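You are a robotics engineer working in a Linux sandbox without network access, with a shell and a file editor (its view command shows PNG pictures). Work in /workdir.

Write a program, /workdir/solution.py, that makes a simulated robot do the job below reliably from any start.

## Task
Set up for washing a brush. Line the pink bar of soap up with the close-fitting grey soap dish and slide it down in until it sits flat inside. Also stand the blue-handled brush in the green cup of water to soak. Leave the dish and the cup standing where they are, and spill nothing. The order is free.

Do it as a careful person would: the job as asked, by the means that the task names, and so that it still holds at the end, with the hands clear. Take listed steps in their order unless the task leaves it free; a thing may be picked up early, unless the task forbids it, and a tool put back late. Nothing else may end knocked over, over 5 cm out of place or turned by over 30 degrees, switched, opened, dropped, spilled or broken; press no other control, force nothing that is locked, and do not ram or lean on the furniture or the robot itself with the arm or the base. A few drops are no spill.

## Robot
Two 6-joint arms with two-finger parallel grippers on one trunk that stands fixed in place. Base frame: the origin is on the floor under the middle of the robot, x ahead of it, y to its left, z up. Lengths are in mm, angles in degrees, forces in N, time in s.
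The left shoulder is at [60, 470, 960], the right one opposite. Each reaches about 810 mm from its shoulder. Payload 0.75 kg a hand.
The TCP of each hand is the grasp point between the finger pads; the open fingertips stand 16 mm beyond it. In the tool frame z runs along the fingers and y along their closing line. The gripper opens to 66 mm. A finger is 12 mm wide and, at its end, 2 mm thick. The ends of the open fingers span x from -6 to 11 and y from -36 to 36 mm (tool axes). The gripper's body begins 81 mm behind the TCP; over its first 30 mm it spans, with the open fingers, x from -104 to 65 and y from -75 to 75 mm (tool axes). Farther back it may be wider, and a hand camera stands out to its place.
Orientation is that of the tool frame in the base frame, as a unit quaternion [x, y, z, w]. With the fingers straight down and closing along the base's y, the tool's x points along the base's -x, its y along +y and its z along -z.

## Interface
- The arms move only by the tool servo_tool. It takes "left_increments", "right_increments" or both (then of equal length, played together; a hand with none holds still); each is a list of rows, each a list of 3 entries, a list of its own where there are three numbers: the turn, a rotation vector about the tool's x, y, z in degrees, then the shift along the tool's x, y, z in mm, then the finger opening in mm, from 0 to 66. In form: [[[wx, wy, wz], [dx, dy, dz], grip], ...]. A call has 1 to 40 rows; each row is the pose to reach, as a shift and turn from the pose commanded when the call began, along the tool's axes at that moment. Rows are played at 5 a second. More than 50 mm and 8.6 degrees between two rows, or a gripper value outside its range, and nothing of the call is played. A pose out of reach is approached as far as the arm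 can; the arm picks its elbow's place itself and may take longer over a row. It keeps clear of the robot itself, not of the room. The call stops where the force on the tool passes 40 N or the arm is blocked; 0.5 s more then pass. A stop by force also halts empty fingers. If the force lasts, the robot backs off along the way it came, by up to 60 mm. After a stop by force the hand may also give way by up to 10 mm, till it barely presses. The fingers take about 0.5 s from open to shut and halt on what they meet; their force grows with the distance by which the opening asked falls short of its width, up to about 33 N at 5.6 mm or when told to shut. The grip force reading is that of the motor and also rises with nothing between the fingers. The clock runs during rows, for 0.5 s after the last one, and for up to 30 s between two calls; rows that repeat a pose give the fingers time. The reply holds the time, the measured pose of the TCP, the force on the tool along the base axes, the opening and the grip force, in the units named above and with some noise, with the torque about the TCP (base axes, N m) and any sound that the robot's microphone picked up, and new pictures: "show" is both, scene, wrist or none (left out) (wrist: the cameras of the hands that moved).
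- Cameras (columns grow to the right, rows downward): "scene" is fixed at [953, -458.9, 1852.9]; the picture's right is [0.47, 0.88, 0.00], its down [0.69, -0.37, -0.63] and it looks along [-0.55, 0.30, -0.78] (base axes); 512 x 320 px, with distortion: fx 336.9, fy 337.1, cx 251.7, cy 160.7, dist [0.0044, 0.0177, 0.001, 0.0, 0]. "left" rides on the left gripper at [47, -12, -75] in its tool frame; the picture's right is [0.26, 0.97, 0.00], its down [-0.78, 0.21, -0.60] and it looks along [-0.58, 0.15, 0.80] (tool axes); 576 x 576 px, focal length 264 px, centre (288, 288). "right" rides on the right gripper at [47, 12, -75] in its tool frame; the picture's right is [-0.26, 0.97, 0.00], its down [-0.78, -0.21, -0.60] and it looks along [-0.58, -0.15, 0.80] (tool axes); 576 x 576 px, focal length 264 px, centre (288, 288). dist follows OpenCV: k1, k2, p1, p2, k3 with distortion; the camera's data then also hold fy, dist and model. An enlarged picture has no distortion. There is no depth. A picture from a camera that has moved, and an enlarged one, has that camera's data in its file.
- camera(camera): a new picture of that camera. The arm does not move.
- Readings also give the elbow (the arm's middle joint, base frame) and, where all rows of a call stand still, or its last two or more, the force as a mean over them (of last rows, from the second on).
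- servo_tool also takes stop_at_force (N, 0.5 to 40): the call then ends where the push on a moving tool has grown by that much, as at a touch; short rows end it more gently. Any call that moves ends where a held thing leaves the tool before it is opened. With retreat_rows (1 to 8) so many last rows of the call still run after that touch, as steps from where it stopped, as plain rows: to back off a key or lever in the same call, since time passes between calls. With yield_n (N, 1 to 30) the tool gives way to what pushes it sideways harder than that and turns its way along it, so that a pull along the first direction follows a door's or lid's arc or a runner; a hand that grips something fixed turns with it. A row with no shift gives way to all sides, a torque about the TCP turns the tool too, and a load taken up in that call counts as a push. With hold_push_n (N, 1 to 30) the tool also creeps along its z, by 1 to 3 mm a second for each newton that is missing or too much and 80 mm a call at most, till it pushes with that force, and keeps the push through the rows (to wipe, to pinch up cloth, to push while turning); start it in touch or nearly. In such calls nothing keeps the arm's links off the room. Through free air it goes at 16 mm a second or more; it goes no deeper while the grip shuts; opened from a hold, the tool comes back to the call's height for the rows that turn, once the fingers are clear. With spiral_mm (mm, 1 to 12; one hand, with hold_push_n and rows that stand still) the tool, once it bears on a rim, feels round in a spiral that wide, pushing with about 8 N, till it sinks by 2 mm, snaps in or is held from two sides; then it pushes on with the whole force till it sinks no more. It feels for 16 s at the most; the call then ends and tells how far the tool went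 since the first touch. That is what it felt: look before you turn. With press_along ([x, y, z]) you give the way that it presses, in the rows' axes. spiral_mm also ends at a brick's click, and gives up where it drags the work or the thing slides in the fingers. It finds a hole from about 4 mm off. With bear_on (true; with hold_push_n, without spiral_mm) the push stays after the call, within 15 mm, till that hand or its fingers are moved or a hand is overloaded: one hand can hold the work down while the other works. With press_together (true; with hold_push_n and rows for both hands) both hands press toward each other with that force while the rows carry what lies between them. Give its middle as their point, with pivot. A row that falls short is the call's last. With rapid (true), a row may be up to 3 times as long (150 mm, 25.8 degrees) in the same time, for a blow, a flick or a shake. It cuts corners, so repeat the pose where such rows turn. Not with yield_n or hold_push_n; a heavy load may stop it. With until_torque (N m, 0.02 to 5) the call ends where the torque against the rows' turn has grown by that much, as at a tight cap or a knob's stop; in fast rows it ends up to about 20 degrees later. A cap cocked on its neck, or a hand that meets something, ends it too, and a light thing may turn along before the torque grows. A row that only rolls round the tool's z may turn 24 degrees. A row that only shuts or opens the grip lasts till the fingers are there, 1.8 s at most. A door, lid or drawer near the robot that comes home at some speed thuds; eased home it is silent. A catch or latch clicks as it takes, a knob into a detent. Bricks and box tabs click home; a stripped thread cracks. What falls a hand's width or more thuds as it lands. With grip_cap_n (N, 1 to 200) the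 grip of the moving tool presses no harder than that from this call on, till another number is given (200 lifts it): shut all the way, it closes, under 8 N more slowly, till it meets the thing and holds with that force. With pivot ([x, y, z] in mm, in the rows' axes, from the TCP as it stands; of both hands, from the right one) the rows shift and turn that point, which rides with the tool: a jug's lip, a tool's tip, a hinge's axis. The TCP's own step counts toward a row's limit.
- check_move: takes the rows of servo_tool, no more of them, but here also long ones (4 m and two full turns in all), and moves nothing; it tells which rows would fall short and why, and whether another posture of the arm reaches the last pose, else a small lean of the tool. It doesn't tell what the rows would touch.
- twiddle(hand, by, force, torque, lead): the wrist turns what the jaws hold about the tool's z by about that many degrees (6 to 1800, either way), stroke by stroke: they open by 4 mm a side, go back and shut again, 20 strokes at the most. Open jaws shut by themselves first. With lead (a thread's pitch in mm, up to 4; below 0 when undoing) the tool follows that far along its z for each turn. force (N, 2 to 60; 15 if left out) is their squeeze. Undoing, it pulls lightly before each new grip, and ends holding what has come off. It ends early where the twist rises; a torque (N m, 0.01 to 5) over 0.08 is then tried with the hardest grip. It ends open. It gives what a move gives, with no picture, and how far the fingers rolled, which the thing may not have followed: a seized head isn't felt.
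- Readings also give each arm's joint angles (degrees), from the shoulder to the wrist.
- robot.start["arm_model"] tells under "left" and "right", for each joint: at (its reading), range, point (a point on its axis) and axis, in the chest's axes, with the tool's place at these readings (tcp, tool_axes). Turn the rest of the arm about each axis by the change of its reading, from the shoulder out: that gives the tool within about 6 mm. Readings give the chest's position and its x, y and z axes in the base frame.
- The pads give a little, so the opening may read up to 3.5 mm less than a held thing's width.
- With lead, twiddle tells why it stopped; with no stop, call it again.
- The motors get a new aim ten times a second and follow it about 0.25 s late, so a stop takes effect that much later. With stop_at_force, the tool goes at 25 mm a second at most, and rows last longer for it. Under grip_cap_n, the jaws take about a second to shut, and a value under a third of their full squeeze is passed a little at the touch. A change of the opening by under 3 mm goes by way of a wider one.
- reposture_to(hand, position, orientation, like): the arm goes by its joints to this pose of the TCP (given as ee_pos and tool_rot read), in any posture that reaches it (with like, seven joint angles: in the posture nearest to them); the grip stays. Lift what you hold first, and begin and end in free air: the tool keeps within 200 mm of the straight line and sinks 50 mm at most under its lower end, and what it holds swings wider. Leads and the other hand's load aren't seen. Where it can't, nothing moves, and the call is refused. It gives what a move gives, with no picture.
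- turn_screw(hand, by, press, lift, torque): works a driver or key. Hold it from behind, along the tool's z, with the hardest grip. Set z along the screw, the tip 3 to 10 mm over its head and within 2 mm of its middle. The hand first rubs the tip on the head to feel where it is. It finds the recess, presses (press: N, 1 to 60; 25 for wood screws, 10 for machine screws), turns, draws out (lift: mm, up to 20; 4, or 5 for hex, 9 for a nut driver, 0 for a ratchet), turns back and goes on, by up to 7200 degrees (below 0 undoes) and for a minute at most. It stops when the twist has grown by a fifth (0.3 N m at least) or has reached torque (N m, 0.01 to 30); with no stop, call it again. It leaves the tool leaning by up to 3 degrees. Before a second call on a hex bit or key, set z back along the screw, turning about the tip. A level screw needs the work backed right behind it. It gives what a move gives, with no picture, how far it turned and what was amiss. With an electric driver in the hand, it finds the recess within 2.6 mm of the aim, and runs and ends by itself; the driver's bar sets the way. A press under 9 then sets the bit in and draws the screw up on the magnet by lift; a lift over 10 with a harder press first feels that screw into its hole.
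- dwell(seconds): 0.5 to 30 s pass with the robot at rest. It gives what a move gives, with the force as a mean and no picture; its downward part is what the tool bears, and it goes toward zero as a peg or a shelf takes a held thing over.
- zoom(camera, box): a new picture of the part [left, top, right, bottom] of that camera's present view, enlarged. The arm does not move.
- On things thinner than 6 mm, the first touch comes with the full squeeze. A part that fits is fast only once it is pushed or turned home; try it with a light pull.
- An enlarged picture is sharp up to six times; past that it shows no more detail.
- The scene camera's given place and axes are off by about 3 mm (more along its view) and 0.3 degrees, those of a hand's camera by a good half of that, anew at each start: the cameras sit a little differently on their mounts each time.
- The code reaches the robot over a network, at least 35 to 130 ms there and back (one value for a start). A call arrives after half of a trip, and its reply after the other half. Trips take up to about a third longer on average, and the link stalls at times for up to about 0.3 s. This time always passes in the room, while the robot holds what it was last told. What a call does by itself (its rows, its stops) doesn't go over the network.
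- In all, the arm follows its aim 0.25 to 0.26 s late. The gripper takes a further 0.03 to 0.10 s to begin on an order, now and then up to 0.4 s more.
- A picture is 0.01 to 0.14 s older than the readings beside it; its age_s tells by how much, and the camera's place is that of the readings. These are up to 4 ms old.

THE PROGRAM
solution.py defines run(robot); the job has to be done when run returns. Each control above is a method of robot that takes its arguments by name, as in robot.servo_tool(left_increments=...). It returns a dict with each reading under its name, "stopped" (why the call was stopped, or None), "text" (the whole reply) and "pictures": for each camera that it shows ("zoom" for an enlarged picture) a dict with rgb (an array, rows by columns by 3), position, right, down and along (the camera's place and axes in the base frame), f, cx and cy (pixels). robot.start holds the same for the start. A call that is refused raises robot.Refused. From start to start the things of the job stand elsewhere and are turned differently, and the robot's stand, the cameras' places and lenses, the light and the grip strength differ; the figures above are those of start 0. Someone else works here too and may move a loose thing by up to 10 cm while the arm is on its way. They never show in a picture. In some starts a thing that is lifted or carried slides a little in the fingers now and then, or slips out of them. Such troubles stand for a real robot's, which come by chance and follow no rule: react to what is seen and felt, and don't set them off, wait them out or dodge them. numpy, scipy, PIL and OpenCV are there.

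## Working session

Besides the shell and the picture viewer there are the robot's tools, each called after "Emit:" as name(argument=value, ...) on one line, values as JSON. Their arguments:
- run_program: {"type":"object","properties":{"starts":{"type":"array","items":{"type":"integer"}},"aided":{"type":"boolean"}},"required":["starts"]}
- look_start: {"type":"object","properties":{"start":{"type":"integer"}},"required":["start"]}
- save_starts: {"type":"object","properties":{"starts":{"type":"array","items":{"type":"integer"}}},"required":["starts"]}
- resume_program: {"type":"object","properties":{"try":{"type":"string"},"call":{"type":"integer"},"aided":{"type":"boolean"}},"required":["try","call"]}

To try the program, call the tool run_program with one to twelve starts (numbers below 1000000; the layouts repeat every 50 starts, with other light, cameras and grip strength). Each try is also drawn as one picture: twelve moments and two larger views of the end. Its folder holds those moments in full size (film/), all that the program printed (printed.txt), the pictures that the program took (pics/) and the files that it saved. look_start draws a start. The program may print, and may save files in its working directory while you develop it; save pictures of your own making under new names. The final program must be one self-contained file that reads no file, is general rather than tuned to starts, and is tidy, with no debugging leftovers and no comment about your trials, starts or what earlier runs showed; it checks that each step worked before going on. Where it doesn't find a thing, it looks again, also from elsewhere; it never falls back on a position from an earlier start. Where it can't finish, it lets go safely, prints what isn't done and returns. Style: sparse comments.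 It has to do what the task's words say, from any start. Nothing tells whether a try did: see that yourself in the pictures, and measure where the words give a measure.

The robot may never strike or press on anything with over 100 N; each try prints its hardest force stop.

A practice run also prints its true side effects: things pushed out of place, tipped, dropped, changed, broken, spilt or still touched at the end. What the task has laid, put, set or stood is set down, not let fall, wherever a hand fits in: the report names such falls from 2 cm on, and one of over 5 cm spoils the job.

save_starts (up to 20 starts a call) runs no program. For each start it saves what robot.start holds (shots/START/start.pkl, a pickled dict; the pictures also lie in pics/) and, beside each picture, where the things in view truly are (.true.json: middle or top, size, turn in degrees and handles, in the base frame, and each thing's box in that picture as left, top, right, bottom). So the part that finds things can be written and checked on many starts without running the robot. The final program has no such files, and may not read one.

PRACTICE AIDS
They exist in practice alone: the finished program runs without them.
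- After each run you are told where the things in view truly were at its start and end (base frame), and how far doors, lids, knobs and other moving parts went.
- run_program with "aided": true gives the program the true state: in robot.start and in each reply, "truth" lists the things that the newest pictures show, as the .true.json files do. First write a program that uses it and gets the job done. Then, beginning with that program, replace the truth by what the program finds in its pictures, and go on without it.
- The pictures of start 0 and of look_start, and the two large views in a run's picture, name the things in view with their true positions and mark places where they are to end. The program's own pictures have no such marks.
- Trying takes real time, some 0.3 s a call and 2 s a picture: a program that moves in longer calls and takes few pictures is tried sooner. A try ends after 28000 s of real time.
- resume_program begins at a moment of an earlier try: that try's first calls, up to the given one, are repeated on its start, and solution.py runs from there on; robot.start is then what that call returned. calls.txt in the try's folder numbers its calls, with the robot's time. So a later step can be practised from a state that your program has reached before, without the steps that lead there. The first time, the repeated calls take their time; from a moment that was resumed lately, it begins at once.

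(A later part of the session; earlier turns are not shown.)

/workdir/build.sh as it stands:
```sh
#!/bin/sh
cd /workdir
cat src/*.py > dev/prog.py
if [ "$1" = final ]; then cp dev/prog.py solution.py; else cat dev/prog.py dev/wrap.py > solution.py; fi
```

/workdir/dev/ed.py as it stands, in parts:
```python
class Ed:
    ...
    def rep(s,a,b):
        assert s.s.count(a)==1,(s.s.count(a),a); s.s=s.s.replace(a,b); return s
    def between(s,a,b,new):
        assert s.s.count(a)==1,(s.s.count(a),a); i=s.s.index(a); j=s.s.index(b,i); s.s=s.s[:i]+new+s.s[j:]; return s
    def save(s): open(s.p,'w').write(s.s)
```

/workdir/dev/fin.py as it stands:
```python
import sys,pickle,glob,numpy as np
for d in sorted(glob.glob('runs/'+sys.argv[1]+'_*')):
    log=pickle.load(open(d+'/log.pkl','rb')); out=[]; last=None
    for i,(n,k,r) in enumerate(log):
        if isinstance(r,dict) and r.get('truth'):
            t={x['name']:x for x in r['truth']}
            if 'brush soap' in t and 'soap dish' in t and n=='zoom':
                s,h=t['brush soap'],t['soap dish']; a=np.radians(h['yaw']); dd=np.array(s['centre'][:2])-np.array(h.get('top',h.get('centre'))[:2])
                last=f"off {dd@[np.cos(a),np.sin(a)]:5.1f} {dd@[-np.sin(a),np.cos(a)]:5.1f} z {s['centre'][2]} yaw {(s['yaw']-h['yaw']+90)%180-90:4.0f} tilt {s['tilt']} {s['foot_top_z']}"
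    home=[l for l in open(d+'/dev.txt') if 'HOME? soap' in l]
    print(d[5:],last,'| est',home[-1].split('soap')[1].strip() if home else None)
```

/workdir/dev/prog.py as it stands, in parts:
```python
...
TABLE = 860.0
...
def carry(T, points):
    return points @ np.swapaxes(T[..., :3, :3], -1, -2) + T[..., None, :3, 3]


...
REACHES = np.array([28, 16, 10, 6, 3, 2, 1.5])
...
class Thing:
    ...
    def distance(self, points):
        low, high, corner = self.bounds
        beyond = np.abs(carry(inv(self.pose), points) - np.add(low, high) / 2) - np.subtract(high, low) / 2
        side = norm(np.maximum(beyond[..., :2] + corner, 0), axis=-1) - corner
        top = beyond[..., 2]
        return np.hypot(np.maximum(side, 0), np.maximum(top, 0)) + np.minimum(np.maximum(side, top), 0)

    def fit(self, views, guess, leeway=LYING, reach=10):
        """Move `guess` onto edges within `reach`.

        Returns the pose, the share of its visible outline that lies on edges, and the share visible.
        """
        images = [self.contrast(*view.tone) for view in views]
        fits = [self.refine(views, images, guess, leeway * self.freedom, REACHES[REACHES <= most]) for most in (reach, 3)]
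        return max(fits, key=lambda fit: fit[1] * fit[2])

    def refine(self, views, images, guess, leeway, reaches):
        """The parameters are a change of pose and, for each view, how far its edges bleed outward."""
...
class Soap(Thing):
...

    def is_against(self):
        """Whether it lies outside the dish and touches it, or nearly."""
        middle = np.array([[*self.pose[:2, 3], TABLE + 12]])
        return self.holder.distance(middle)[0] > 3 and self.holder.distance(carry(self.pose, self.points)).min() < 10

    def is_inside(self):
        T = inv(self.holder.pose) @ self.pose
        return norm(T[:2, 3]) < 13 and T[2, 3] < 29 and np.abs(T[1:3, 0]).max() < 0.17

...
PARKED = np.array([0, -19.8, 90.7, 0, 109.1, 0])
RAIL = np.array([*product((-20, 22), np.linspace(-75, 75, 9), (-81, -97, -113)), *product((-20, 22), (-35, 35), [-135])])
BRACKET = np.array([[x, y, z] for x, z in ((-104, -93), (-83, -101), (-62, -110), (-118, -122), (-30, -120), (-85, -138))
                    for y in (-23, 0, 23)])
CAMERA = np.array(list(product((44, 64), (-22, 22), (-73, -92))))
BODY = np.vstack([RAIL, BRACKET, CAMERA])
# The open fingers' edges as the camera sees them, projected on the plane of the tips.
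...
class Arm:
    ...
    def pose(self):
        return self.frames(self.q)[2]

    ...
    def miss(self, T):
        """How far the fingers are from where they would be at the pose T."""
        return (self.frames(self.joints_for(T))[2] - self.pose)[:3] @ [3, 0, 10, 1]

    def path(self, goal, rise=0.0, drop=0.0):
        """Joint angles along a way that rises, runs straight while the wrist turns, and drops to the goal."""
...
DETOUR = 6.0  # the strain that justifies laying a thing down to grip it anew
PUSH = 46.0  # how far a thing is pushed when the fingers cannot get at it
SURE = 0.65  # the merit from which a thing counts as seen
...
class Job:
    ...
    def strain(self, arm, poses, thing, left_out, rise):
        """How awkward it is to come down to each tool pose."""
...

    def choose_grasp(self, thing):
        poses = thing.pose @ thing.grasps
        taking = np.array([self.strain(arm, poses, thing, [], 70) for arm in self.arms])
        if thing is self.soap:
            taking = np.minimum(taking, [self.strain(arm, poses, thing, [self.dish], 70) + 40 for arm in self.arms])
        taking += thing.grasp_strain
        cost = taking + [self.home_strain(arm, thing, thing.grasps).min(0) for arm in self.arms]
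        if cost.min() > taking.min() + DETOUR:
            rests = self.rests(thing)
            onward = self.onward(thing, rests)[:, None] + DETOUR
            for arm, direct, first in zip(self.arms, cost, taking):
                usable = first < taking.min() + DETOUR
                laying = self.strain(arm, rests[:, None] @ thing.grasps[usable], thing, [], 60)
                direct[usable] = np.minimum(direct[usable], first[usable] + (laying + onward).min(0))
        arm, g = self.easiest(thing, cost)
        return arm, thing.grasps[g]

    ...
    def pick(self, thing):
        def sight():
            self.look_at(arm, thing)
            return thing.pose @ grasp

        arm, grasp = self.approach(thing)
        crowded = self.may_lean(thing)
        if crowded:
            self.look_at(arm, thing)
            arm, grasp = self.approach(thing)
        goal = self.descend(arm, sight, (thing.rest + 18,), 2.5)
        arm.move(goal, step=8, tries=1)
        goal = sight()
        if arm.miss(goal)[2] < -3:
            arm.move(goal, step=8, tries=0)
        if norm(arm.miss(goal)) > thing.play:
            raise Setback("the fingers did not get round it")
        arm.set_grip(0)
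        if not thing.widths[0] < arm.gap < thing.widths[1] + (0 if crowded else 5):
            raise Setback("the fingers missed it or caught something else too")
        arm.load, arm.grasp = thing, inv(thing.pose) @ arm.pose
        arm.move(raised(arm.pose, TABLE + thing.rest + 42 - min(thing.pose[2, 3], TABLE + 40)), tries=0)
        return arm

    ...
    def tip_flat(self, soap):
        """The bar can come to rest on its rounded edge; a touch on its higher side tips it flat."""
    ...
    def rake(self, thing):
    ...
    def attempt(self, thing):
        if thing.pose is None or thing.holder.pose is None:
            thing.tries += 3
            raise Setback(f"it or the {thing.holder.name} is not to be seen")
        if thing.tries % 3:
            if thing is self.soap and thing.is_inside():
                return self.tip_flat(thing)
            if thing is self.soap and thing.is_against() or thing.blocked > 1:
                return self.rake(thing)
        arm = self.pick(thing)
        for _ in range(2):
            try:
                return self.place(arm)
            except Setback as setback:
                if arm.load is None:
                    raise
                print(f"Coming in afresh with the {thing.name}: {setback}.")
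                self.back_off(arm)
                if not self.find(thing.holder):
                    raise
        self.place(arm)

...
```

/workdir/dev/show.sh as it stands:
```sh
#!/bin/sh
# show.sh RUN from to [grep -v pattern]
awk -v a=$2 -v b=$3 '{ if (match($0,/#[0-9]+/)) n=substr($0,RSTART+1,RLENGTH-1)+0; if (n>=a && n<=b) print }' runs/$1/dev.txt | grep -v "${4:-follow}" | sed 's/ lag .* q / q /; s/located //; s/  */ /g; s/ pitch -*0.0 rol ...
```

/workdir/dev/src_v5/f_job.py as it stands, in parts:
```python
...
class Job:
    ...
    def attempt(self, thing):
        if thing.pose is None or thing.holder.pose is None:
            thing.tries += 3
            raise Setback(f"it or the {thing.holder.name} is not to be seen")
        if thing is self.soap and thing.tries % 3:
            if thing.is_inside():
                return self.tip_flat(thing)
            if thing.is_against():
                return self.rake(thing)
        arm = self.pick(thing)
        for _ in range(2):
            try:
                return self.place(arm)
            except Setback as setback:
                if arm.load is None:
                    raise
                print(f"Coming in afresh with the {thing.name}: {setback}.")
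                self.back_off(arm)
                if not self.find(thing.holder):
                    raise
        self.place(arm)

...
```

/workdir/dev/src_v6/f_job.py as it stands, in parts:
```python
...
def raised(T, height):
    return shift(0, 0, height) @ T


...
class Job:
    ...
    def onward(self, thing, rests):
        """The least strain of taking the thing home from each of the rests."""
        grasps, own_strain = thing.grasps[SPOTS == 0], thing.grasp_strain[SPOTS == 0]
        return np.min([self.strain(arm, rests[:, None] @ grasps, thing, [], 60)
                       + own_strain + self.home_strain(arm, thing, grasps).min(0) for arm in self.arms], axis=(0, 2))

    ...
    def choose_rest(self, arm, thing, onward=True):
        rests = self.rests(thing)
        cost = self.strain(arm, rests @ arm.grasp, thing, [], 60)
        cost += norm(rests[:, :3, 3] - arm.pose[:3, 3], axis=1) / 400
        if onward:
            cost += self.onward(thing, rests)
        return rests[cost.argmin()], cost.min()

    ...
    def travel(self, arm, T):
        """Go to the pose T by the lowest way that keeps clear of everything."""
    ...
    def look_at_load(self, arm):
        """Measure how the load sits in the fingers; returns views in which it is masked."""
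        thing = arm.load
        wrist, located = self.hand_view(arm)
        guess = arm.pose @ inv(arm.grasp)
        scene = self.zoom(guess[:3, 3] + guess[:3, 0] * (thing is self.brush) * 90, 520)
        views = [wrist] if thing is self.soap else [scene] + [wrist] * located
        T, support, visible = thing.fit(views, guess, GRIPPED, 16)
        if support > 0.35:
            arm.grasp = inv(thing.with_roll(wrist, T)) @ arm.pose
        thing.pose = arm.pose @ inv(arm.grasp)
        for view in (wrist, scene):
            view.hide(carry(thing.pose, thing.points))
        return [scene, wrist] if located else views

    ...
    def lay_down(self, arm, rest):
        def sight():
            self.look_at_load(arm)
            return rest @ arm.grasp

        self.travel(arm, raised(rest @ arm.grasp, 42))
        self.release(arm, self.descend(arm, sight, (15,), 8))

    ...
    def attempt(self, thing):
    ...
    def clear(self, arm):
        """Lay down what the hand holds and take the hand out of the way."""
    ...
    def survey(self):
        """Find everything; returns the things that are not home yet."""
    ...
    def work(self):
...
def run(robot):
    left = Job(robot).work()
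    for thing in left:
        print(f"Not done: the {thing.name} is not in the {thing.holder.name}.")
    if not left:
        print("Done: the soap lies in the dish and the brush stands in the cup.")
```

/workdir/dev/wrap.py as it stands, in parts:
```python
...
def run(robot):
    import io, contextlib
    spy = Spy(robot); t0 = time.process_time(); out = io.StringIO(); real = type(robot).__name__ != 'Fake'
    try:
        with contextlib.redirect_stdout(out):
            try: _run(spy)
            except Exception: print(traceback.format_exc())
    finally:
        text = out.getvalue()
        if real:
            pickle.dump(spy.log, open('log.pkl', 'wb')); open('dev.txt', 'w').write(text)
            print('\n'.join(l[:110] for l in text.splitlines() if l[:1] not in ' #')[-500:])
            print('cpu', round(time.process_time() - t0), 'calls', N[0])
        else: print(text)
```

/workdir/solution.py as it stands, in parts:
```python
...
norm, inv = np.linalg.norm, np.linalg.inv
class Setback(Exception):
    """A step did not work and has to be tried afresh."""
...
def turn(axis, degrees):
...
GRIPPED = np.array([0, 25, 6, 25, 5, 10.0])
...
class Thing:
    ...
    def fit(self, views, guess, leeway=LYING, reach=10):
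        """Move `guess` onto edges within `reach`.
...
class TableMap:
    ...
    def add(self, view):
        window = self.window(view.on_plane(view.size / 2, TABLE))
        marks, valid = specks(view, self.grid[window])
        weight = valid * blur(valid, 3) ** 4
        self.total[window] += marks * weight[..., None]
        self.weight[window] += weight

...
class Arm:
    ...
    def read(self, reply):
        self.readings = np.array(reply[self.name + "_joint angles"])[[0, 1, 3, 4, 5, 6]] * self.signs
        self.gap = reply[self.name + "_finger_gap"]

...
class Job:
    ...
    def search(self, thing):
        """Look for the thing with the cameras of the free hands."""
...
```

View /workdir/runs/033_start103/film.png

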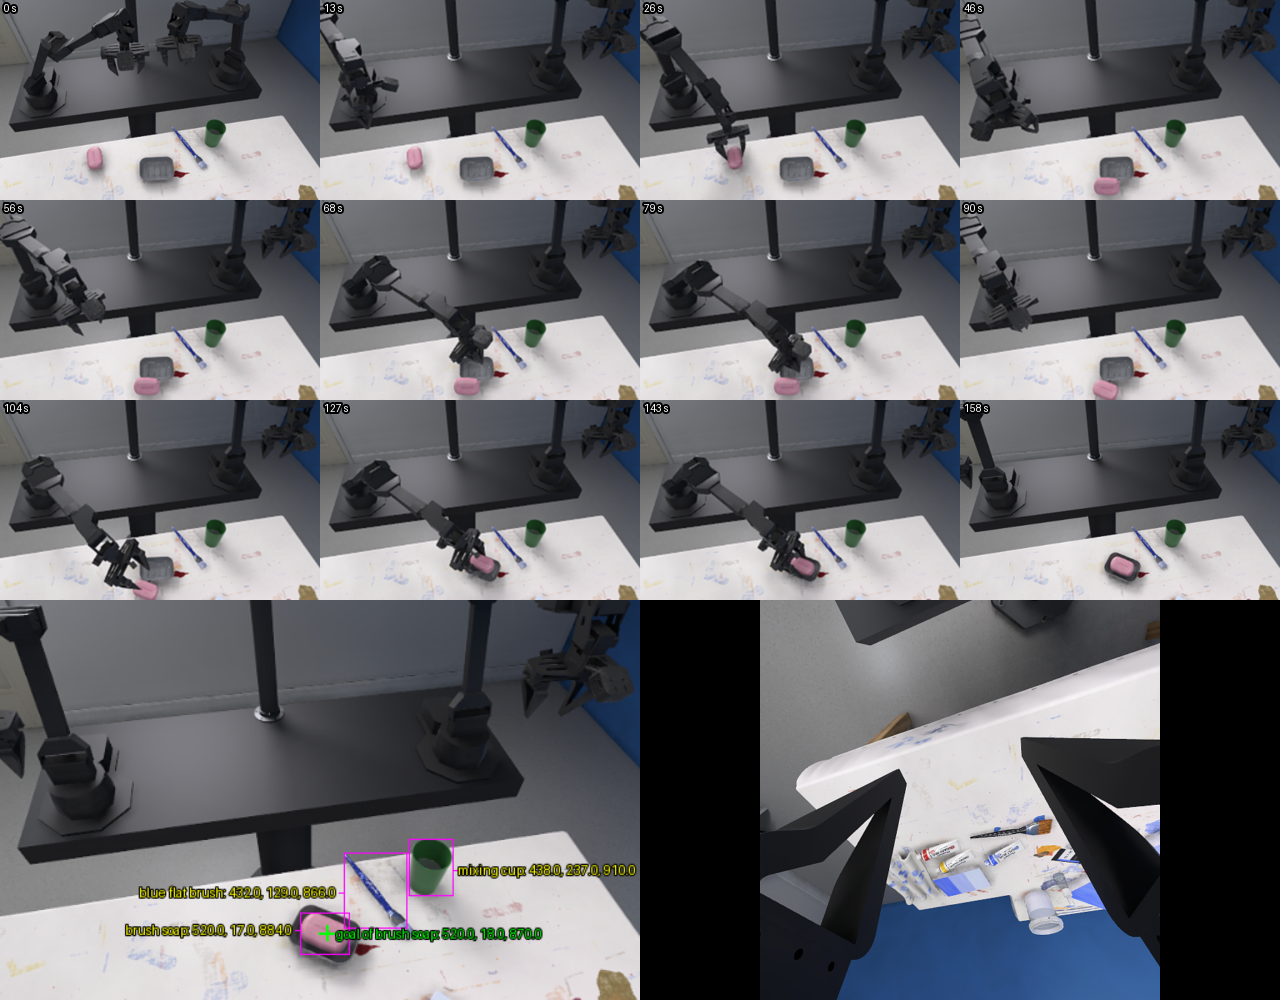

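```bash
cd /workdir && cat > /tmp/e4.py <<'EOF'
import sys; sys.path.insert(0,'dev')
from ed import Ed
e=Ed('f_job.py')
e.rep("        if arm.miss(goal)[2] < -3:\n","        if arm.miss(goal)[2] < -3 and not crowded:\n")
e.between('''    def choose_grasp(self, thing):''','''        cost = taking + [self''','''    def taking(self, thing, left_out=()):
        poses = thing.pose @ thing.grasps
        return np.array([self.strain(arm, poses, thing, left_out, 70) for arm in self.arms]) + thing.grasp_strain

    def choose_grasp(self, thing):
        taking = np.minimum(self.taking(thing), self.taking(thing, thing.passable) + CRAMPED)
''')
e.rep('''PUSH = 46.0''','''CRAMPED = 40.0  # the strain that justifies letting the fingers touch the dish
PUSH = 46.0''')
e.rep('''        if thing.tries % 3:
            if thing is self.soap and thing.is_inside():
                return self.tip_flat(thing)
            if thing is self.soap and thing.is_against() or thing.blocked > 1:
                return self.rake(thing)
''','''        if thing is self.soap and thing.tries % 3:
            if thing.is_inside():
                return self.tip_flat(thing)
            if thing.is_beside(10 if self.taking(thing).min() < CRAMPED else 25):
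                return self.rake(thing)
        if thing.blocked > 1 and thing.tries % 3:
            return self.rake(thing)
''')
e.save()
e=Ed('c_things.py')
e.between('''    def is_against(self):''','''    def is_inside''','''    def is_beside(self, gap):
        """Whether it lies outside the dish and no farther from it than the gap."""
        middle = np.array([[*self.pose[:2, 3], TABLE + 12]])
        return self.holder.distance(middle)[0] > 3 and self.holder.distance(carry(self.pose, self.points)).min() < gap

''')
e.rep('''        fits = [self.refine(views, images, guess, leeway * self.freedom, REACHES[REACHES <= most]) for most in (reach, 3)]
''','''        fits = [self.refine(views, images, guess, leeway * self.freedom, REACHES[REACHES <= most])
                for most in (reach, 3)]
''')
e.save()
e=Ed('e_arm.py')
e.between('RAIL = np.array','CAMERA =','''RAIL = np.array([*product((-20, 22), np.linspace(-75, 75, 9), (-81, -97, -113)),
                 *product((-20, 22), (-35, 35), [-135])])
BRACKET = np.array([[x, y, z] for y in (-23, 0, 23)
                    for x, z in ((-104, -93), (-83, -101), (-62, -110), (-118, -122), (-30, -120), (-85, -138))])
''')
e.save()
EOF
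python /tmp/e4.py && dev/mkdrop.sh "['soap']" 52 72 10 && awk 'length>120' dev/prog.py; python dev/t4.py 2>&1 | tail -5
```

```text
45 | soap r   tilt  -5 x   0 pick  0.0 lean  0 home  0.0 lean  0 [69.  5. 76. 74.] 0.1s | brush l   tilt  10 x   0 pick  0.0 lean  0 home  0.0 lean  0 [ 87. -69.  61. -80.] 0.3s
46 | soap r   tilt -30 x   0 pick  0.0 lean  0 home  0.1 lean  0 [  59.  -20.   52. -139.] 0.2s | brush l   tilt   5 x   0 pick  0.0 lean  0 home  0.0 lean  0 [ 83. -73.  69. -74.] 0.3s
47 | soap r F tilt -15 x   0 pick  0.0 lean  0 home  0.0 lean  0 [ 63.  14.  69. 118.] 0.1s | brush l   tilt  10 x   0 pick  0.0 lean  0 home  0.0 lean  0 [ 84. -69.  60. -81.] 0.3s
48 | soap r F tilt -30 x   0 pick 17.4 lean 14 home  2.9 lean  4 [  45.  -23.   57. -130.] 0.1s | brush l F tilt  25 x   0 pick  5.7 lean  7 home  3.1 lean  0 [ 77. -97.  92. 122.] 0.3s
49 | soap r F tilt  15 x   0 pick  0.0 lean  0 home  0.3 lean  0 [56.  1. 65. -2.] 0.1s | brush l F tilt  10 x   0 pick  0.3 lean  0 home  0.4 lean  0 [ 135. -117.   58.  144.] 0.2s
```

Emit:
run_program(starts=[103,122,153,172,156,162,167,188], aided=true)

```text
start 103: the program ran to its end; ended at 193 s after 151 calls; force stops 0; side effects: none; picture: runs/034_start103/film.png
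truly, at the start (base frame, mm): brush soap middle [437.0, -225.0, 875.0], turned -174.0 degrees; soap dish top [522.0, -4.0, 870.0], turned -97.0 degrees; blue flat brush middle [432.0, 129.0, 866.0], turned 22.0 degrees; mixing cup middle [438.0, 237.0, 910.0], turned -14.0 degrees; soap dish middle [522.0, -4.0, 872.0], turned -97.0 degrees; blue flat brush bristles middle [529.0, 168.0, 864.0], turned to 0.4 degrees (shut 0.0, open 55.0)
truly, at the end (base frame, mm): brush soap middle [521.0, -5.0, 884.0], turned -98.0 degrees; soap dish top [522.0, -4.0, 870.0], turned -97.0 degrees; blue flat brush middle [432.0, 129.0, 866.0], turned 22.0 degrees; mixing cup middle [438.0, 237.0, 910.0], turned -14.0 degrees
truly, parts that move: blue flat brush bristles turns from 0 (shut) to 55 (open) degrees: 0.4 at the start, 0.4 to 0.4 on the way, 0.4 at the end; wide flat brush bristles turns from 0 (shut) to 55 (open) degrees: 0.6 at the start, 0.6 to 0.6 on the way, 0.6 at the end
DROP soap [-33.3 -53.9  55.0] yaw -3.4 pitch -0.0 
Setback with the soap: dropped on purpose.
Setback with the soap: it slipped out.
Done: the soap lies in the dish and the brush stands in the cup.
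cpu 23 calls 151

start 122: the program ran to its end; ended at 166 s after 117 calls; force stops 0; side effects: none; picture: runs/034_start122/film.png
truly, at the start (base frame, mm): brush soap middle [544.0, -193.0, 875.0], turned -88.0 degrees; soap dish top [513.0, -77.0, 870.0], turned -14.0 degrees; blue flat brush middle [389.0, -60.0, 866.0], turned 85.0 degrees; mixing cup middle [403.0, 189.0, 910.0], turned -118.0 degrees; blue flat brush bristles middle [398.0, 45.0, 864.0], turned to 0.4 degrees (shut 0.0, open 55.0); soap dish middle [513.0, -77.0, 872.0], turned -14.0 degrees
truly, at the end (base frame, mm): brush soap middle [507.0, -82.0, 884.0], turned 165.0 degrees; soap dish top [512.0, -76.0, 870.0], turned -15.0 degrees; blue flat brush middle [389.0, -60.0, 866.0], turned 85.0 degrees; mixing cup middle [403.0, 189.0, 910.0], turned -118.0 degrees; wide flat brush middle [620.0, -498.0, 866.0], turned 83.0 degrees
truly, parts that move: blue flat brush bristles turns from 0 (shut) to 55 (open) degrees: 0.4 at the start, 0.4 to 0.4 on the way, 0.4 at the end; wide flat brush bristles turns from 0 (shut) to 55 (open) degrees: 0.6 at the start, 0.6 to 0.6 on the way, 0.6 at the end; mist bottle button slides from 0 (shut) to 6 (open) mm: -0 at the start, -0 to -0 on the way, -0 at the end
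DROP soap [-68.2 -29.9  55.0] yaw -174.8 pitch -0.
Setback with the soap: dropped on purpose.
Done: the soap lies in the dish and the brush stands in the cup.
cpu 23 calls 117

start 153: the program ran to its end; ended at 141 s after 108 calls; force stops 0; side effects: none; picture: runs/034_start153/film.png
truly, at the start (base frame, mm): brush soap middle [437.0, -225.0, 875.0], turned -174.0 degrees; soap dish top [522.0, -4.0, 870.0], turned -97.0 degrees; blue flat brush middle [432.0, 129.0, 866.0], turned 22.0 degrees; mixing cup middle [438.0, 237.0, 910.0], turned -14.0 degrees; blue flat brush bristles middle [529.0, 169.0, 864.0], turned to 0.4 degrees (shut 0.0, open 55.0); soap dish middle [522.0, -4.0, 872.0], turned -97.0 degrees
truly, at the end (base frame, mm): brush soap middle [522.0, -4.0, 884.0], turned -97.0 degrees; soap dish top [522.0, -4.0, 870.0], turned -97.0 degrees; blue flat brush middle [432.0, 129.0, 866.0], turned 22.0 degrees; mixing cup middle [438.0, 237.0, 910.0], turned -14.0 degrees
truly, parts that move: blue flat brush bristles turns from 0 (shut) to 55 (open) degrees: 0.4 at the start, 0.4 to 0.4 on the way, 0.4 at the end; wide flat brush bristles turns from 0 (shut) to 55 (open) degrees: 0.6 at the start, 0.6 to 0.6 on the way, 0.6 at the end
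DROP soap [-53.5  36.9  55.0] yaw -12.0 pitch -0.0
Setback with the soap: dropped on purpose.
Done: the soap lies in the dish and the brush stands in the cup.
cpu 19 calls 108

start 172: the program ran to its end; ended at 156 s after 120 calls; force stops 0; side effects: none; picture: runs/034_start172/film.png
truly, at the start (base frame, mm): brush soap middle [544.0, -193.0, 875.0], turned -88.0 degrees; soap dish top [513.0, -77.0, 870.0], turned -14.0 degrees; blue flat brush middle [389.0, -59.0, 866.0], turned 85.0 degrees; mixing cup middle [403.0, 189.0, 910.0], turned -118.0 degrees; blue flat brush bristles middle [398.0, 45.0, 864.0], turned to 0.4 degrees (shut 0.0, open 55.0); soap dish middle [513.0, -77.0, 872.0], turned -14.0 degrees
truly, at the end (base frame, mm): brush soap middle [512.0, -77.0, 884.0], turned 163.0 degrees; soap dish top [513.0, -77.0, 870.0], turned -14.0 degrees; blue flat brush middle [389.0, -59.0, 866.0], turned 85.0 degrees; mixing cup middle [403.0, 189.0, 910.0], turned -118.0 degrees; wide flat brush middle [620.0, -498.0, 866.0], turned 83.0 degrees
truly, parts that move: blue flat brush bristles turns from 0 (shut) to 55 (open) degrees: 0.4 at the start, 0.4 to 0.4 on the way, 0.4 at the end; wide flat brush bristles turns from 0 (shut) to 55 (open) degrees: 0.6 at the start, 0.6 to 0.6 on the way, 0.6 at the end; mist bottle button slides from 0 (shut) to 6 (open) mm: -0 at the start, -0 to -0 on the way, -0 at the end
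DROP soap [20.1 67.3 55.0] yaw 167.5 pitch -0.0 ro
Setback with the soap: dropped on purpose.
Done: the soap lies in the dish and the brush stands in the cup.
cpu 21 calls 120

start 156: the program ran to its end; ended at 126 s after 103 calls; force stops 0; side effects: none; picture: runs/034_start156/film.png
truly, at the start (base frame, mm): brush soap middle [402.0, -241.0, 875.0], turned 137.0 degrees; soap dish top [542.0, -8.0, 870.0], turned -161.0 degrees; blue flat brush middle [391.0, 263.0, 866.0], turned -105.0 degrees; mixing cup middle [516.0, 301.0, 910.0], turned 5.0 degrees; blue flat brush bristles middle [363.0, 162.0, 864.0], turned to 0.4 degrees (shut 0.0, open 55.0); soap dish middle [542.0, -8.0, 872.0], turned -161.0 degrees
truly, at the end (base frame, mm): brush soap middle [543.0, -10.0, 884.0], turned -160.0 degrees; soap dish top [542.0, -8.0, 870.0], turned -161.0 degrees; blue flat brush middle [391.0, 263.0, 866.0], turned -105.0 degrees; mixing cup middle [516.0, 301.0, 910.0], turned 5.0 degrees; blue flat brush bristles middle [363.0, 162.0, 864.0], turned to 0.4 degrees (shut 0.0, open 55.0)
truly, parts that move: blue flat brush bristles turns from 0 (shut) to 55 (open) degrees: 0.4 at the start, 0.4 to 0.4 on the way, 0.4 at the end; wide flat brush bristles turns from 0 (shut) to 55 (open) degrees: 0.6 at the start, 0.6 to 0.6 on the way, 0.6 at the end
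Setback with the soap: the soap is not where it was.
Setback with the soap: it slipped out.
Done: the soap lies in the dish and the brush stands in the cup.
cpu 18 calls 103

start 162: the program ran to its end; ended at 142 s after 117 calls; force stops 0; side effects: none; picture: runs/034_start162/film.png
truly, at the start (base frame, mm): brush soap middle [458.0, -185.0, 875.0], turned -164.0 degrees; soap dish top [500.0, -70.0, 870.0], turned 0.0 degrees; blue flat brush middle [501.0, 59.0, 866.0], turned 147.0 degrees; mixing cup middle [542.0, 326.0, 910.0], turned -148.0 degrees; blue flat brush bristles middle [412.0, 115.0, 864.0], turned to 0.4 degrees (shut 0.0, open 55.0); soap dish middle [500.0, -70.0, 872.0], turned 0.0 degrees
truly, at the end (base frame, mm): brush soap middle [498.0, -70.0, 884.0], turned 178.0 degrees; soap dish top [500.0, -70.0, 870.0], turned 0.0 degrees; blue flat brush middle [501.0, 59.0, 866.0], turned 147.0 degrees; mixing cup middle [542.0, 326.0, 910.0], turned -148.0 degrees; wide flat brush middle [620.0, -498.0, 866.0], turned 83.0 degrees
truly, parts that move: blue flat brush bristles turns from 0 (shut) to 55 (open) degrees: 0.4 at the start, 0.4 to 0.4 on the way, 0.4 at the end; wide flat brush bristles turns from 0 (shut) to 55 (open) degrees: 0.6 at the start, 0.6 to 0.6 on the way, 0.6 at the end
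Setback with the soap: it slipped out.
Setback with the soap: it slipped out.
Done: the soap lies in the dish and the brush stands in the cup.
cpu 18 calls 117

start 167: the program ran to its end; ended at 119 s after 101 calls; force stops 0; side effects: none; picture: runs/034_start167/film.png
truly, at the start (base frame, mm): brush soap middle [462.0, -353.0, 875.0], turned 111.0 degrees; soap dish top [518.0, -175.0, 870.0], turned -160.0 degrees; blue flat brush middle [375.0, 85.0, 866.0], turned 124.0 degrees; mixing cup middle [544.0, 318.0, 910.0], turned 16.0 degrees; blue flat brush bristles middle [315.0, 171.0, 864.0], turned to 0.4 degrees (shut 0.0, open 55.0); soap dish middle [518.0, -175.0, 872.0], turned -160.0 degrees
truly, at the end (base frame, mm): brush soap middle [518.0, -174.0, 884.0], turned 21.0 degrees; soap dish top [518.0, -175.0, 870.0], turned -160.0 degrees; blue flat brush middle [375.0, 85.0, 866.0], turned 124.0 degrees; mixing cup middle [544.0, 318.0, 910.0], turned 16.0 degrees; blue flat brush bristles middle [315.0, 171.0, 864.0], turned to 0.4 degrees (shut 0.0, open 55.0); wide flat brush middle [620.0, -498.0, 866.0], turned 83.0 degrees
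truly, parts that move: blue flat brush bristles turns from 0 (shut) to 55 (open) degrees: 0.4 at the start, 0.4 to 0.4 on the way, 0.4 at the end; wide flat brush bristles turns from 0 (shut) to 55 (open) degrees: 0.6 at the start, 0.6 to 0.6 on the way, 0.6 at the end; mist bottle button slides from 0 (shut) to 6 (open) mm: -0 at the start, -0 to -0 on the way, -0 at the end
DROP soap [-56.2 -41.8  55.0] yaw 10.4 pitch -0.0 
Setback with the soap: dropped on purpose.
Done: the soap lies in the dish and the brush stands in the cup.
cpu 18 calls 101

start 188: the program ran to its end; ended at 121 s after 97 calls; force stops 0; side effects: none; picture: runs/034_start188/film.png
truly, at the start (base frame, mm): brush soap middle [509.0, -386.0, 875.0], turned 5.0 degrees; soap dish top [408.0, -14.0, 870.0], turned -99.0 degrees; blue flat brush middle [380.0, 194.0, 866.0], turned -90.0 degrees; mixing cup middle [499.0, 220.0, 910.0], turned 40.0 degrees; blue flat brush bristles middle [380.0, 89.0, 864.0], turned to 0.4 degrees (shut 0.0, open 55.0); soap dish middle [408.0, -14.0, 872.0], turned -99.0 degrees
truly, at the end (base frame, mm): brush soap middle [408.0, -15.0, 884.0], turned 82.0 degrees; soap dish top [409.0, -14.0, 870.0], turned -99.0 degrees; blue flat brush middle [380.0, 194.0, 866.0], turned -90.0 degrees; mixing cup middle [499.0, 220.0, 910.0], turned 40.0 degrees; wide flat brush middle [620.0, -498.0, 866.0], turned 83.0 degrees
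truly, parts that move: blue flat brush bristles turns from 0 (shut) to 55 (open) degrees: 0.4 at the start, 0.4 to 0.4 on the way, 0.4 at the end; wide flat brush bristles turns from 0 (shut) to 55 (open) degrees: 0.6 at the start, 0.6 to 0.6 on the way, 0.6 at the end; mist bottle button slides from 0 (shut) to 6 (open) mm: -0 at the start, -0 to -0 on the way, -0 at the end
Setback with the soap: the soap is not where it was.
DROP soap [-58.4  31.0  55.0] yaw -180.0 pitch -0.
Setback with the soap: dropped on purpose.
Done: the soap lies in the dish and the brush stands in the cup.
cpu 20 calls 97
```

```bash
cd /workdir && python dev/fin.py 034 | cut -c1-130; grep -c RAKED runs/034_*/dev.txt | tr '\n' ' '; echo; dev/show.sh 034_start122 36 130 "hand \|inhand\|cup\|brush\|follow\|detect" | cut -c1-140; cp -r src dev/src_v7
```

```text
034_start103 off   1.1  -0.9 z 884.0 yaw   -1 tilt 0 [869.0, 899.0] | est True [-0.1  0.2 24.2] yaw 1.0 pitch 3.5 roll 1.9
034_start122 off  -3.3  -7.1 z 884.0 yaw    0 tilt 0 [869.0, 899.0] | est True [ 2.5  7.4 25.4] yaw 0.1 pitch -0.9 roll 1.9
034_start153 off   0.0   0.0 z 884.0 yaw    0 tilt 0 [869.0, 899.0] | est True [-0.9 -0.4 26.4] yaw 0.4 pitch -0.7 roll 1.0
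034_start156 off  -0.3   2.2 z 884.0 yaw    1 tilt 0 [869.0, 899.0] | est True [ 0.9 -0.7 25.5] yaw -5.3 pitch 4.5 roll 1.7
034_start162 off  -2.0   0.0 z 884.0 yaw   -2 tilt 0 [869.0, 899.0] | est True [-1.2 -1.5 25.4] yaw -0.0 pitch 4.0 roll -0.0
034_start167 off  -0.3  -0.9 z 884.0 yaw    1 tilt 0 [869.0, 899.0] | est True [ 0.6  0.5 24.4] yaw 3.2 pitch 2.8 roll -0.9
034_start172 off  -1.0  -0.2 z 884.0 yaw   -3 tilt 0 [869.0, 899.0] | est True [-0.1  1.7 25.3] yaw -2.9 pitch -0.5 roll 1.0
034_start188 off   1.1  -0.8 z 884.0 yaw    1 tilt 0 [869.0, 899.0] | est True [-1.2  2.3 24.0] yaw 4.3 pitch 2.9 roll -0.8
runs/034_start103/dev.txt:1 runs/034_start122/dev.txt:1 runs/034_start153/dev.txt:1 runs/034_start156/dev.txt:0 runs/034_start162/dev.txt:0 runs/034_start167/dev.txt:1 runs/034_start172/dev.txt:1 runs/034_start188/dev.txt:0 
 #36 fit soap v1 sup 0.81 vis 0.79 [ 548.8 -195.5 912.5] yaw 93.4 pitch 2.8 roll -0.2 d [ 0.0 3.3 1.5 1.0 0.7 -0.7]
 #36 stamp -0.2 (true tilt 1 [544.0, -194.0, 912.0])
DROP soap [-68.2 -29.9 55.0] yaw -174.8 pitch -0.
 #39 grip right 66 gap 66.0 force 0.0
Setback with the soap: dropped on purpose.
 #45 fit dish v1 sup 0.68 vis 0.72 [517.1 -78.0 860.0] yaw 166.4 d [0.0 0.0 0.1 0.0 0.2 0.0]
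#46 HOME? soap False [-71.9 -40.2 28.0] yaw -18.1
 #53 grip right 0 gap 0.0 force 25.4
#58 RAKED (true tilt 25 [596.0, -15.0, 879.0])
 #59 grip right 14.0 gap 13.9 force 0.2
 #64 grip right 66 gap 66.0 force 0.1
 #66 fit dish v1 sup 0.82 vis 0.72 [517.1 -78.3 860.0] yaw 165.7 d [ 0.0 0.0 -0.6 -0.0 0.2 0.0]
#71 GRASP soap left tilt -40 x 17 at [599.8 -7.8 875.0] yaw 162.6 4.1s
 #75 fit soap v2 sup 1.00 vis 2.00 [599.9 -8.1 875.5] yaw 163.1 pitch -1.2 roll 5.7 d [ 5.7 -1.2 0.5 -0.2 0.2 0.5]
 #75 stamp 12.4 (true tilt 11 [594.0, -7.0, 875.0])
#75 GRASP soap left tilt 45 x 0 at [599.9 -8.1 875.5] yaw 163.1 pitch -1.2 roll 12.4 0.1s
 #79 fit soap v2 sup 0.99 vis 1.57 [600.0 -7.9 875.1] yaw 162.7 pitch -0.6 roll 7.2 d [-5.2 0.6 -0.5 0.0 -0.3 -0.3]
 #79 stamp 12.9 (true tilt 11 [594.0, -7.0, 875.0])
 #83 fit soap v1 sup 0.99 vis 1.00 [599.0 -7.2 874.2] yaw 162.7 pitch 0.1 roll 6.1 d [-6.8 0.7 -0.1 1.1 -0.5 -0.9]
 #83 stamp 13.8 (true tilt 11 [594.0, -7.0, 875.0])
 #86 fit soap v1 sup 1.00 vis 0.91 [599.6 -8.4 874.4] yaw 163.6 pitch -0.3 roll -4.2 d [-18.0 -0.3 0.9 -0.9 0.9 0.0]
 #86 stamp none (true tilt 0 [593.0, -10.0, 875.0])
 #87 grip left 0 gap 53.9 force 31.5
#88 PICKED soap gap 53.9
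 #90 fit soap v1 sup 0.95 vis 0.83 [600.7 -8.6 909.2] yaw 163.3 pitch 0.6 roll -4.9 d [-0.0 1.7 0.3 -2.5 -0.7 -0.8]
 #90 stamp none (true tilt 1 [594.0, -8.0, 911.0])
 #91 fit dish v1 sup 0.76 vis 0.72 [517.2 -77.7 860.0] yaw 166.5 d [ 0.0 0.0 0.8 0.0 -0.7 0.0]
 #95 fit soap v1 sup 0.96 vis 0.83 [517.9 -79.5 919.6] yaw 166.5 pitch 0.3 roll 0.0 d [-0.0 0.1 0.1 0.1 -0.0 -0.0]
 #95 stamp none (true tilt 5 [512.0, -78.0, 922.0])
 #95 fit dish v1 sup 0.89 vis 0.38 [518.2 -78.8 860.0] yaw 166.3 d [ 0.0 0.0 -0.2 -1.3 0.9 0.0]
 #100 fit soap v1 sup 0.92 vis 0.84 [518.1 -77.8 903.7] yaw 166.5 pitch -0.2 roll -0.1 d [-0.0 -0.1 0.2 0.1 0.1 0.1]
 #100 stamp none (true tilt 5 [512.0, -76.0, 907.0])
 #100 fit dish v1 sup 0.92 vis 0.39 [516.6 -77.7 860.0] yaw 167.1 d [ 0.0 0.0 0.7 1.8 -0.7 0.0]
 #103 fit soap v1 sup 0.96 vis 0.84 [517.0 -76.7 894.3] yaw 167.6 pitch -0.5 roll -0.1 d [ 0.0 -0.3 0.3 0.2 -0.1 0.1]
 #103 stamp none (true tilt 5 [511.0, -75.0, 897.0])
 #103 fit dish v1 sup 0.94 vis 0.35 [517.5 -77.1 860.0] yaw 167.8 d [ 0.0 0.0 0.7 -0.7 -0.8 0.0]
 #105 grip left 59.4 gap 59.2 force 0.2
 #107 fit soap v1 sup 0.00 vis 0.88 [518.4 -61.3 948.3] yaw 166.9 pitch 0.7 roll -0.4 d [-0.0 0.0 -0.0 0.0 0.0 0.0]
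#107 RELEASED
 #108 fit soap v2 sup 0.97 vis 1.59 [511.9 -83.1 885.4] yaw 165.6 pitch -0.3 roll 0.0 d [ 0.0 -0.3 -2.1 4.2 7.0 1.4]
 #108 stamp -0.9 (true tilt 0 [507.0, -82.0, 884.0])
#108 HOME? soap True [ 4.2 7.0 25.4] yaw -2.1 pitch -0.3 roll -0.9
 #112 grip left 66 gap 65.6 force 0.1
 #114 fit dish v1 sup 0.89 vis 0.72 [516.2 -76.7 860.0] yaw 165.7 d [ 0.0 0.0 -2.1 1.3 -0.1 0.0]
 #115 fit soap v1 sup 1.00 vis 1.00 [512.0 -83.2 885.4] yaw 165.8 pitch -0.9 roll -0.0 d [ 0.0 -0.9 0.1 2.5 7.4 1.4]
 #115 stamp 1.9 (true tilt 0 [507.0, -82.0, 884.0])
#115 HOME? soap True [ 2.5 7.4 25.4] yaw 0.1 pitch -0.9 roll 1.9
```

```bash
cd /workdir && ./build.sh final && python - <<'EOF'
import ast,re,collections
src=open('solution.py').read(); t=ast.parse(src)
defs=set(); 
for n in ast.walk(t):
    if isinstance(n,(ast.FunctionDef,ast.ClassDef)): defs.add(n.name)
    if isinstance(n,ast.Name) and isinstance(n.ctx,ast.Store): defs.add(n.id)
    if isinstance(n,ast.Attribute) and isinstance(n.ctx,ast.Store): defs.add(n.attr)
    if isinstance(n,ast.arg): defs.add(n.arg)
loads={n.id for n in ast.walk(t) if isinstance(n,ast.Name) and isinstance(n.ctx,ast.Load)}|{n.attr for n in ast.walk(t) if isinstance(n,ast.Attribute) and isinstance(n.ctx,ast.Load)}
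print('unused',defs-loads)
for f in ast.walk(t):
    if isinstance(f,ast.FunctionDef):
        st={n.id for n in ast.walk(f) if isinstance(n,ast.Name) and isinstance(n.ctx,ast.Store)}|{a.arg for a in f.args.args}
        ld={n.id for n in ast.walk(f) if isinstance(n,ast.Name) and isinstance(n.ctx,ast.Load)}
        if st-ld-{'_','self'}: print(f.name,st-ld-{'_','self'})
print(len(src.splitlines()), max(map(len,src.splitlines())))
print([l for l in src.splitlines() if re.search(r'truth|open\(|pickle|start \d|TODO|debug',l)])
EOF
grep -n "#" solution.py | grep -v -- "-----"; sed -n '/^DETOUR/,/^def raised/p;/def taking/,/def travel/p;/def pick/,/def look_at_load/p;/def rake/,$p' solution.py
```

```text
unused {'_', '__init__'}
with_roll {'view'}
contrast {'b'}
contrast {'g'}
look_at_load {'visible'}
1372 120
[]
186:# How far a thing may differ from a guess: turns about, then shifts along, its own axes.
470:    # Points that look plain, pale blue (the bristles) and deep blue.
639:# The open fingers' edges as the camera sees them, projected on the plane of the tips.
771:            if self.q[2] < 56:  # the straighter the elbow, the more the joints' friction reads as a force
875:DETOUR = 6.0  # the strain that justifies laying a thing down to grip it anew
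876:CRAMPED = 40.0  # the strain that justifies letting the fingers touch the dish
877:PUSH = 46.0  # how far a thing is pushed when the fingers cannot get at it
878:SURE = 0.65  # the merit from which a thing counts as seen
DETOUR = 6.0  # the strain that justifies laying a thing down to grip it anew
CRAMPED = 40.0  # the strain that justifies letting the fingers touch the dish
PUSH = 46.0  # how far a thing is pushed when the fingers cannot get at it
SURE = 0.65  # the merit from which a thing counts as seen
TRIES = 12


def raised(T, height):
    def taking(self, thing, left_out=()):
        poses = thing.pose @ thing.grasps
        return np.array([self.strain(arm, poses, thing, left_out, 70) for arm in self.arms]) + thing.grasp_strain

    def choose_grasp(self, thing):
        taking = np.minimum(self.taking(thing), self.taking(thing, thing.passable) + CRAMPED)
        cost = taking + [self.home_strain(arm, thing, thing.grasps).min(0) for arm in self.arms]
        if cost.min() > taking.min() + DETOUR:
            rests = self.rests(thing)
            onward = self.onward(thing, rests)[:, None] + DETOUR
            for arm, direct, first in zip(self.arms, cost, taking):
                usable = first < taking.min() + DETOUR
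                laying = self.strain(arm, rests[:, None] @ thing.grasps[usable], thing, [], 60)
                direct[usable] = np.minimum(direct[usable], first[usable] + (laying + onward).min(0))
        arm, g = self.easiest(thing, cost)
        return arm, thing.grasps[g]

    def choose_rest(self, arm, thing, onward=True):
        rests = self.rests(thing)
        cost = self.strain(arm, rests @ arm.grasp, thing, [], 60)
        cost += norm(rests[:, :3, 3] - arm.pose[:3, 3], axis=1) / 400
        if onward:
            cost += self.onward(thing, rests)
        return rests[cost.argmin()], cost.min()

    def choose_stroke(self, thing):
        """Tool poses that take shut fingertips behind the thing and push it to where it is nearer and has more room."""
        ways = turn("z", heading(thing.pose[:3, 0]) + thing.pushes)[:, :3, 0]
        ends = shift(PUSH * ways) @ thing.pose
        far = np.min([norm(ends[:, :3, 3] - arm.shoulder, axis=1) for arm in self.arms], 0)
        room = self.room(thing, ends)
        way = ways[(np.maximum(far, 560) / 3 + excess(40 - room, 8) + excess(-room, 2)).argmin()]
        behind = (thing.hull @ thing.pose[:3, :3].T @ way).min()
        run = np.linspace(behind - (32 if self.may_lean(thing) else 9), behind + PUSH, 40)
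        points = [*thing.middle(thing.pose)[:2], TABLE + 12] + np.outer(run, way)
        points[:, 2] = TABLE + np.clip(40 - thing.holder.distance(points), 1.5 * thing.rest, 37)
        tools = (turn("z", np.arange(0, 180, 15))[:, None] @ thing.grasps[SPOTS == 0]).reshape(-1, 4, 4)
        strokes = shift(points) @ tools[:, None]
        cost = [self.strain(arm, strokes[:, [0, -1]], thing, thing.passable, 60).max(1) for arm in self.arms]
        arm, g = self.easiest(thing, cost + excess(angle(tools[:, :3, 2], -UP), 15))
        return arm, strokes[g]

    # ------------------------------------------------------------ moving

    def travel(self, arm, T):
    def pick(self, thing):
        def sight():
            self.look_at(arm, thing)
            return thing.pose @ grasp

        arm, grasp = self.approach(thing)
        crowded = self.may_lean(thing)
        if crowded:
            self.look_at(arm, thing)
            arm, grasp = self.approach(thing)
        goal = self.descend(arm, sight, (thing.rest + 18,), 2.5)
        arm.move(goal, step=8, tries=1)
        goal = sight()
        if arm.miss(goal)[2] < -3 and not crowded:
            arm.move(goal, step=8, tries=0)
        if norm(arm.miss(goal)) > thing.play:
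            raise Setback("the fingers did not get round it")
        arm.set_grip(0)
        if not thing.widths[0] < arm.gap < thing.widths[1] + (0 if crowded else 5):
            raise Setback("the fingers missed it or caught something else too")
        arm.load, arm.grasp = thing, inv(thing.pose) @ arm.pose
        arm.move(raised(arm.pose, TABLE + thing.rest + 42 - min(thing.pose[2, 3], TABLE + 40)), tries=0)
        return arm

    def look_at_load(self, arm):
    def rake(self, thing):
        def sight():
            self.hand_view(arm)
            return stroke[0]

        arm, stroke = self.choose_stroke(thing)
        thing.blocked = min(thing.blocked, 1)
        self.travel(arm, raised(stroke[0], 70))
        self.descend(arm, sight, (40,), 4)
        arm.set_grip(0)
        arm.move(stroke[0], step=8)
        arm.follow([arm.joints_for(T) for T in stroke], step=4)

    def attempt(self, thing):
        if thing.pose is None or thing.holder.pose is None:
            thing.tries += 3
            raise Setback(f"it or the {thing.holder.name} is not to be seen")
        if thing is self.soap and thing.tries % 3:
            if thing.is_inside():
                return self.tip_flat(thing)
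            if thing.is_beside(10 if self.taking(thing).min() < CRAMPED else 25):
                return self.rake(thing)
        if thing.blocked > 1 and thing.tries % 3:
            return self.rake(thing)
        arm = self.pick(thing)
        for _ in range(2):
            try:
                return self.place(arm)
            except Setback as setback:
                if arm.load is None:
                    raise
                print(f"Coming in afresh with the {thing.name}: {setback}.")
                self.back_off(arm)
                if not self.find(thing.holder):
                    raise
        self.place(arm)

    def clear(self, arm):
        """Lay down what the hand holds and take the hand out of the way."""
        for _ in range(4):
            try:
                self.back_off(arm)
                if arm.load:
                    self.lay_down(arm, self.choose_rest(arm, arm.load, onward=False)[0])
                return self.park(arm)
            except Setback as setback:
                print(f"The {arm.name} hand is not clear yet: {setback}.")

    def survey(self):
        """Find everything; returns the things that are not home yet."""
        views = []
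        if not self.map.weight.any():
            views = self.sweep()
            for arm in self.arms:
                self.hand_view(arm)
        for holder in (self.cup, self.dish):
            self.find(holder, views)
        left = []
        for thing in (self.soap, self.brush):
            if thing.holder.pose is None or not self.find_in_holder(thing):
                self.find(thing, views)
                left.append(thing)
            elif not thing.is_home():
                left.append(thing)
        return left

    def work(self):
        while True:
            for arm in self.arms:
                self.clear(arm)
            left = self.survey()
            thing = min(left, key=lambda thing: (thing.tries // 8, thing.blocked), default=None)
            if thing is None or thing.tries >= TRIES or any(arm.load for arm in self.arms):
                return left
            thing.tries += 1
            try:
                self.attempt(thing)
            except Setback as setback:
                print(f"Setback with the {thing.name}: {setback}.")


def run(robot):
    left = Job(robot).work()
    for thing in left:
        print(f"Not done: the {thing.name} is not in the {thing.holder.name}.")
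    if not left:
        print("Done: the soap lies in the dish and the brush stands in the cup.")
```

```bash
cd /workdir && cat > /tmp/e5.py <<'EOF'
import sys; sys.path.insert(0,'dev')
from ed import Ed
e=Ed('f_job.py')
e.between('''    def choose_rest(self''','''    def choose_stroke''','''    def choose_rest(self, arm, thing, onward=True):
        """Where to lay the load, and the strain; one that has turned in the fingers goes down at a slant."""
        rests = self.rests(thing)
        for slant in SLANTS:
            tilted = turn("y", slant)
            poses = rests @ raised(tilted, thing.hull[:, 2].min() - carry(tilted, thing.hull)[:, 2].min())
            cost = self.strain(arm, poses @ arm.grasp, thing, [], 60) + abs(slant) / 2
            if np.isfinite(cost.min()):
                cost += norm(rests[:, :3, 3] - arm.pose[:3, 3], axis=1) / 400
                if onward:
                    cost += self.onward(thing, rests)
                return poses[cost.argmin()], cost.min()
        return None, np.inf

''')
e.rep('''TRIES = 12
''','''SLANTS = 0, -8, 8, -16, 16, -30, 30, -60, 60
TRIES = 12
''')
e.rep('''        self.travel(arm, raised(rest @ arm.grasp, 42))
''','''        if rest is None:
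            raise Setback("there is no place to lay it")
        self.travel(arm, raised(rest @ arm.grasp, 42))
''')
e.between('''    def work(self):''','''def run(robot)''','''    def work(self):
        left = [self.soap, self.brush]
        for _ in range(3 * TRIES):
            for arm in self.arms:
                self.clear(arm)
            try:
                left = self.survey()
                thing = min(left, key=lambda thing: (thing.tries // 8, thing.blocked), default=None)
                if thing is None or thing.tries >= TRIES or any(arm.load for arm in self.arms):
                    break
                thing.tries += 1
                print(f"Working on the {thing.name}.")
                self.attempt(thing)
            except Setback as setback:
                print(f"Setback: {setback}.")
        return left


''')
e.rep("        T, support, visible = thing.fit(views, guess, GRIPPED, 16)","        T, support, _ = thing.fit(views, guess, GRIPPED, 16)")
e.save()
s=open('dev/wrap.py').read()
s=s.replace("if l[:1] not in ' #')","if l[:1] not in ' #W')")
open('dev/wrap.py','w').write(s)
EOF
python /tmp/e5.py && ./build.sh && cat >> solution.py <<'EOF'

SLANTS = (-16, 16)
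_place = Job.place; DONE = set()
def place(s, arm):
    th = arm.load
    if th.name in DONE: return _place(s, arm)
    DONE.add(th.name); s.look_at_load(arm); s.clear(arm); print('SLANTED', th.name)
Job.place = place
EOF
python -c "import solution"
```

```text
(no output)
```

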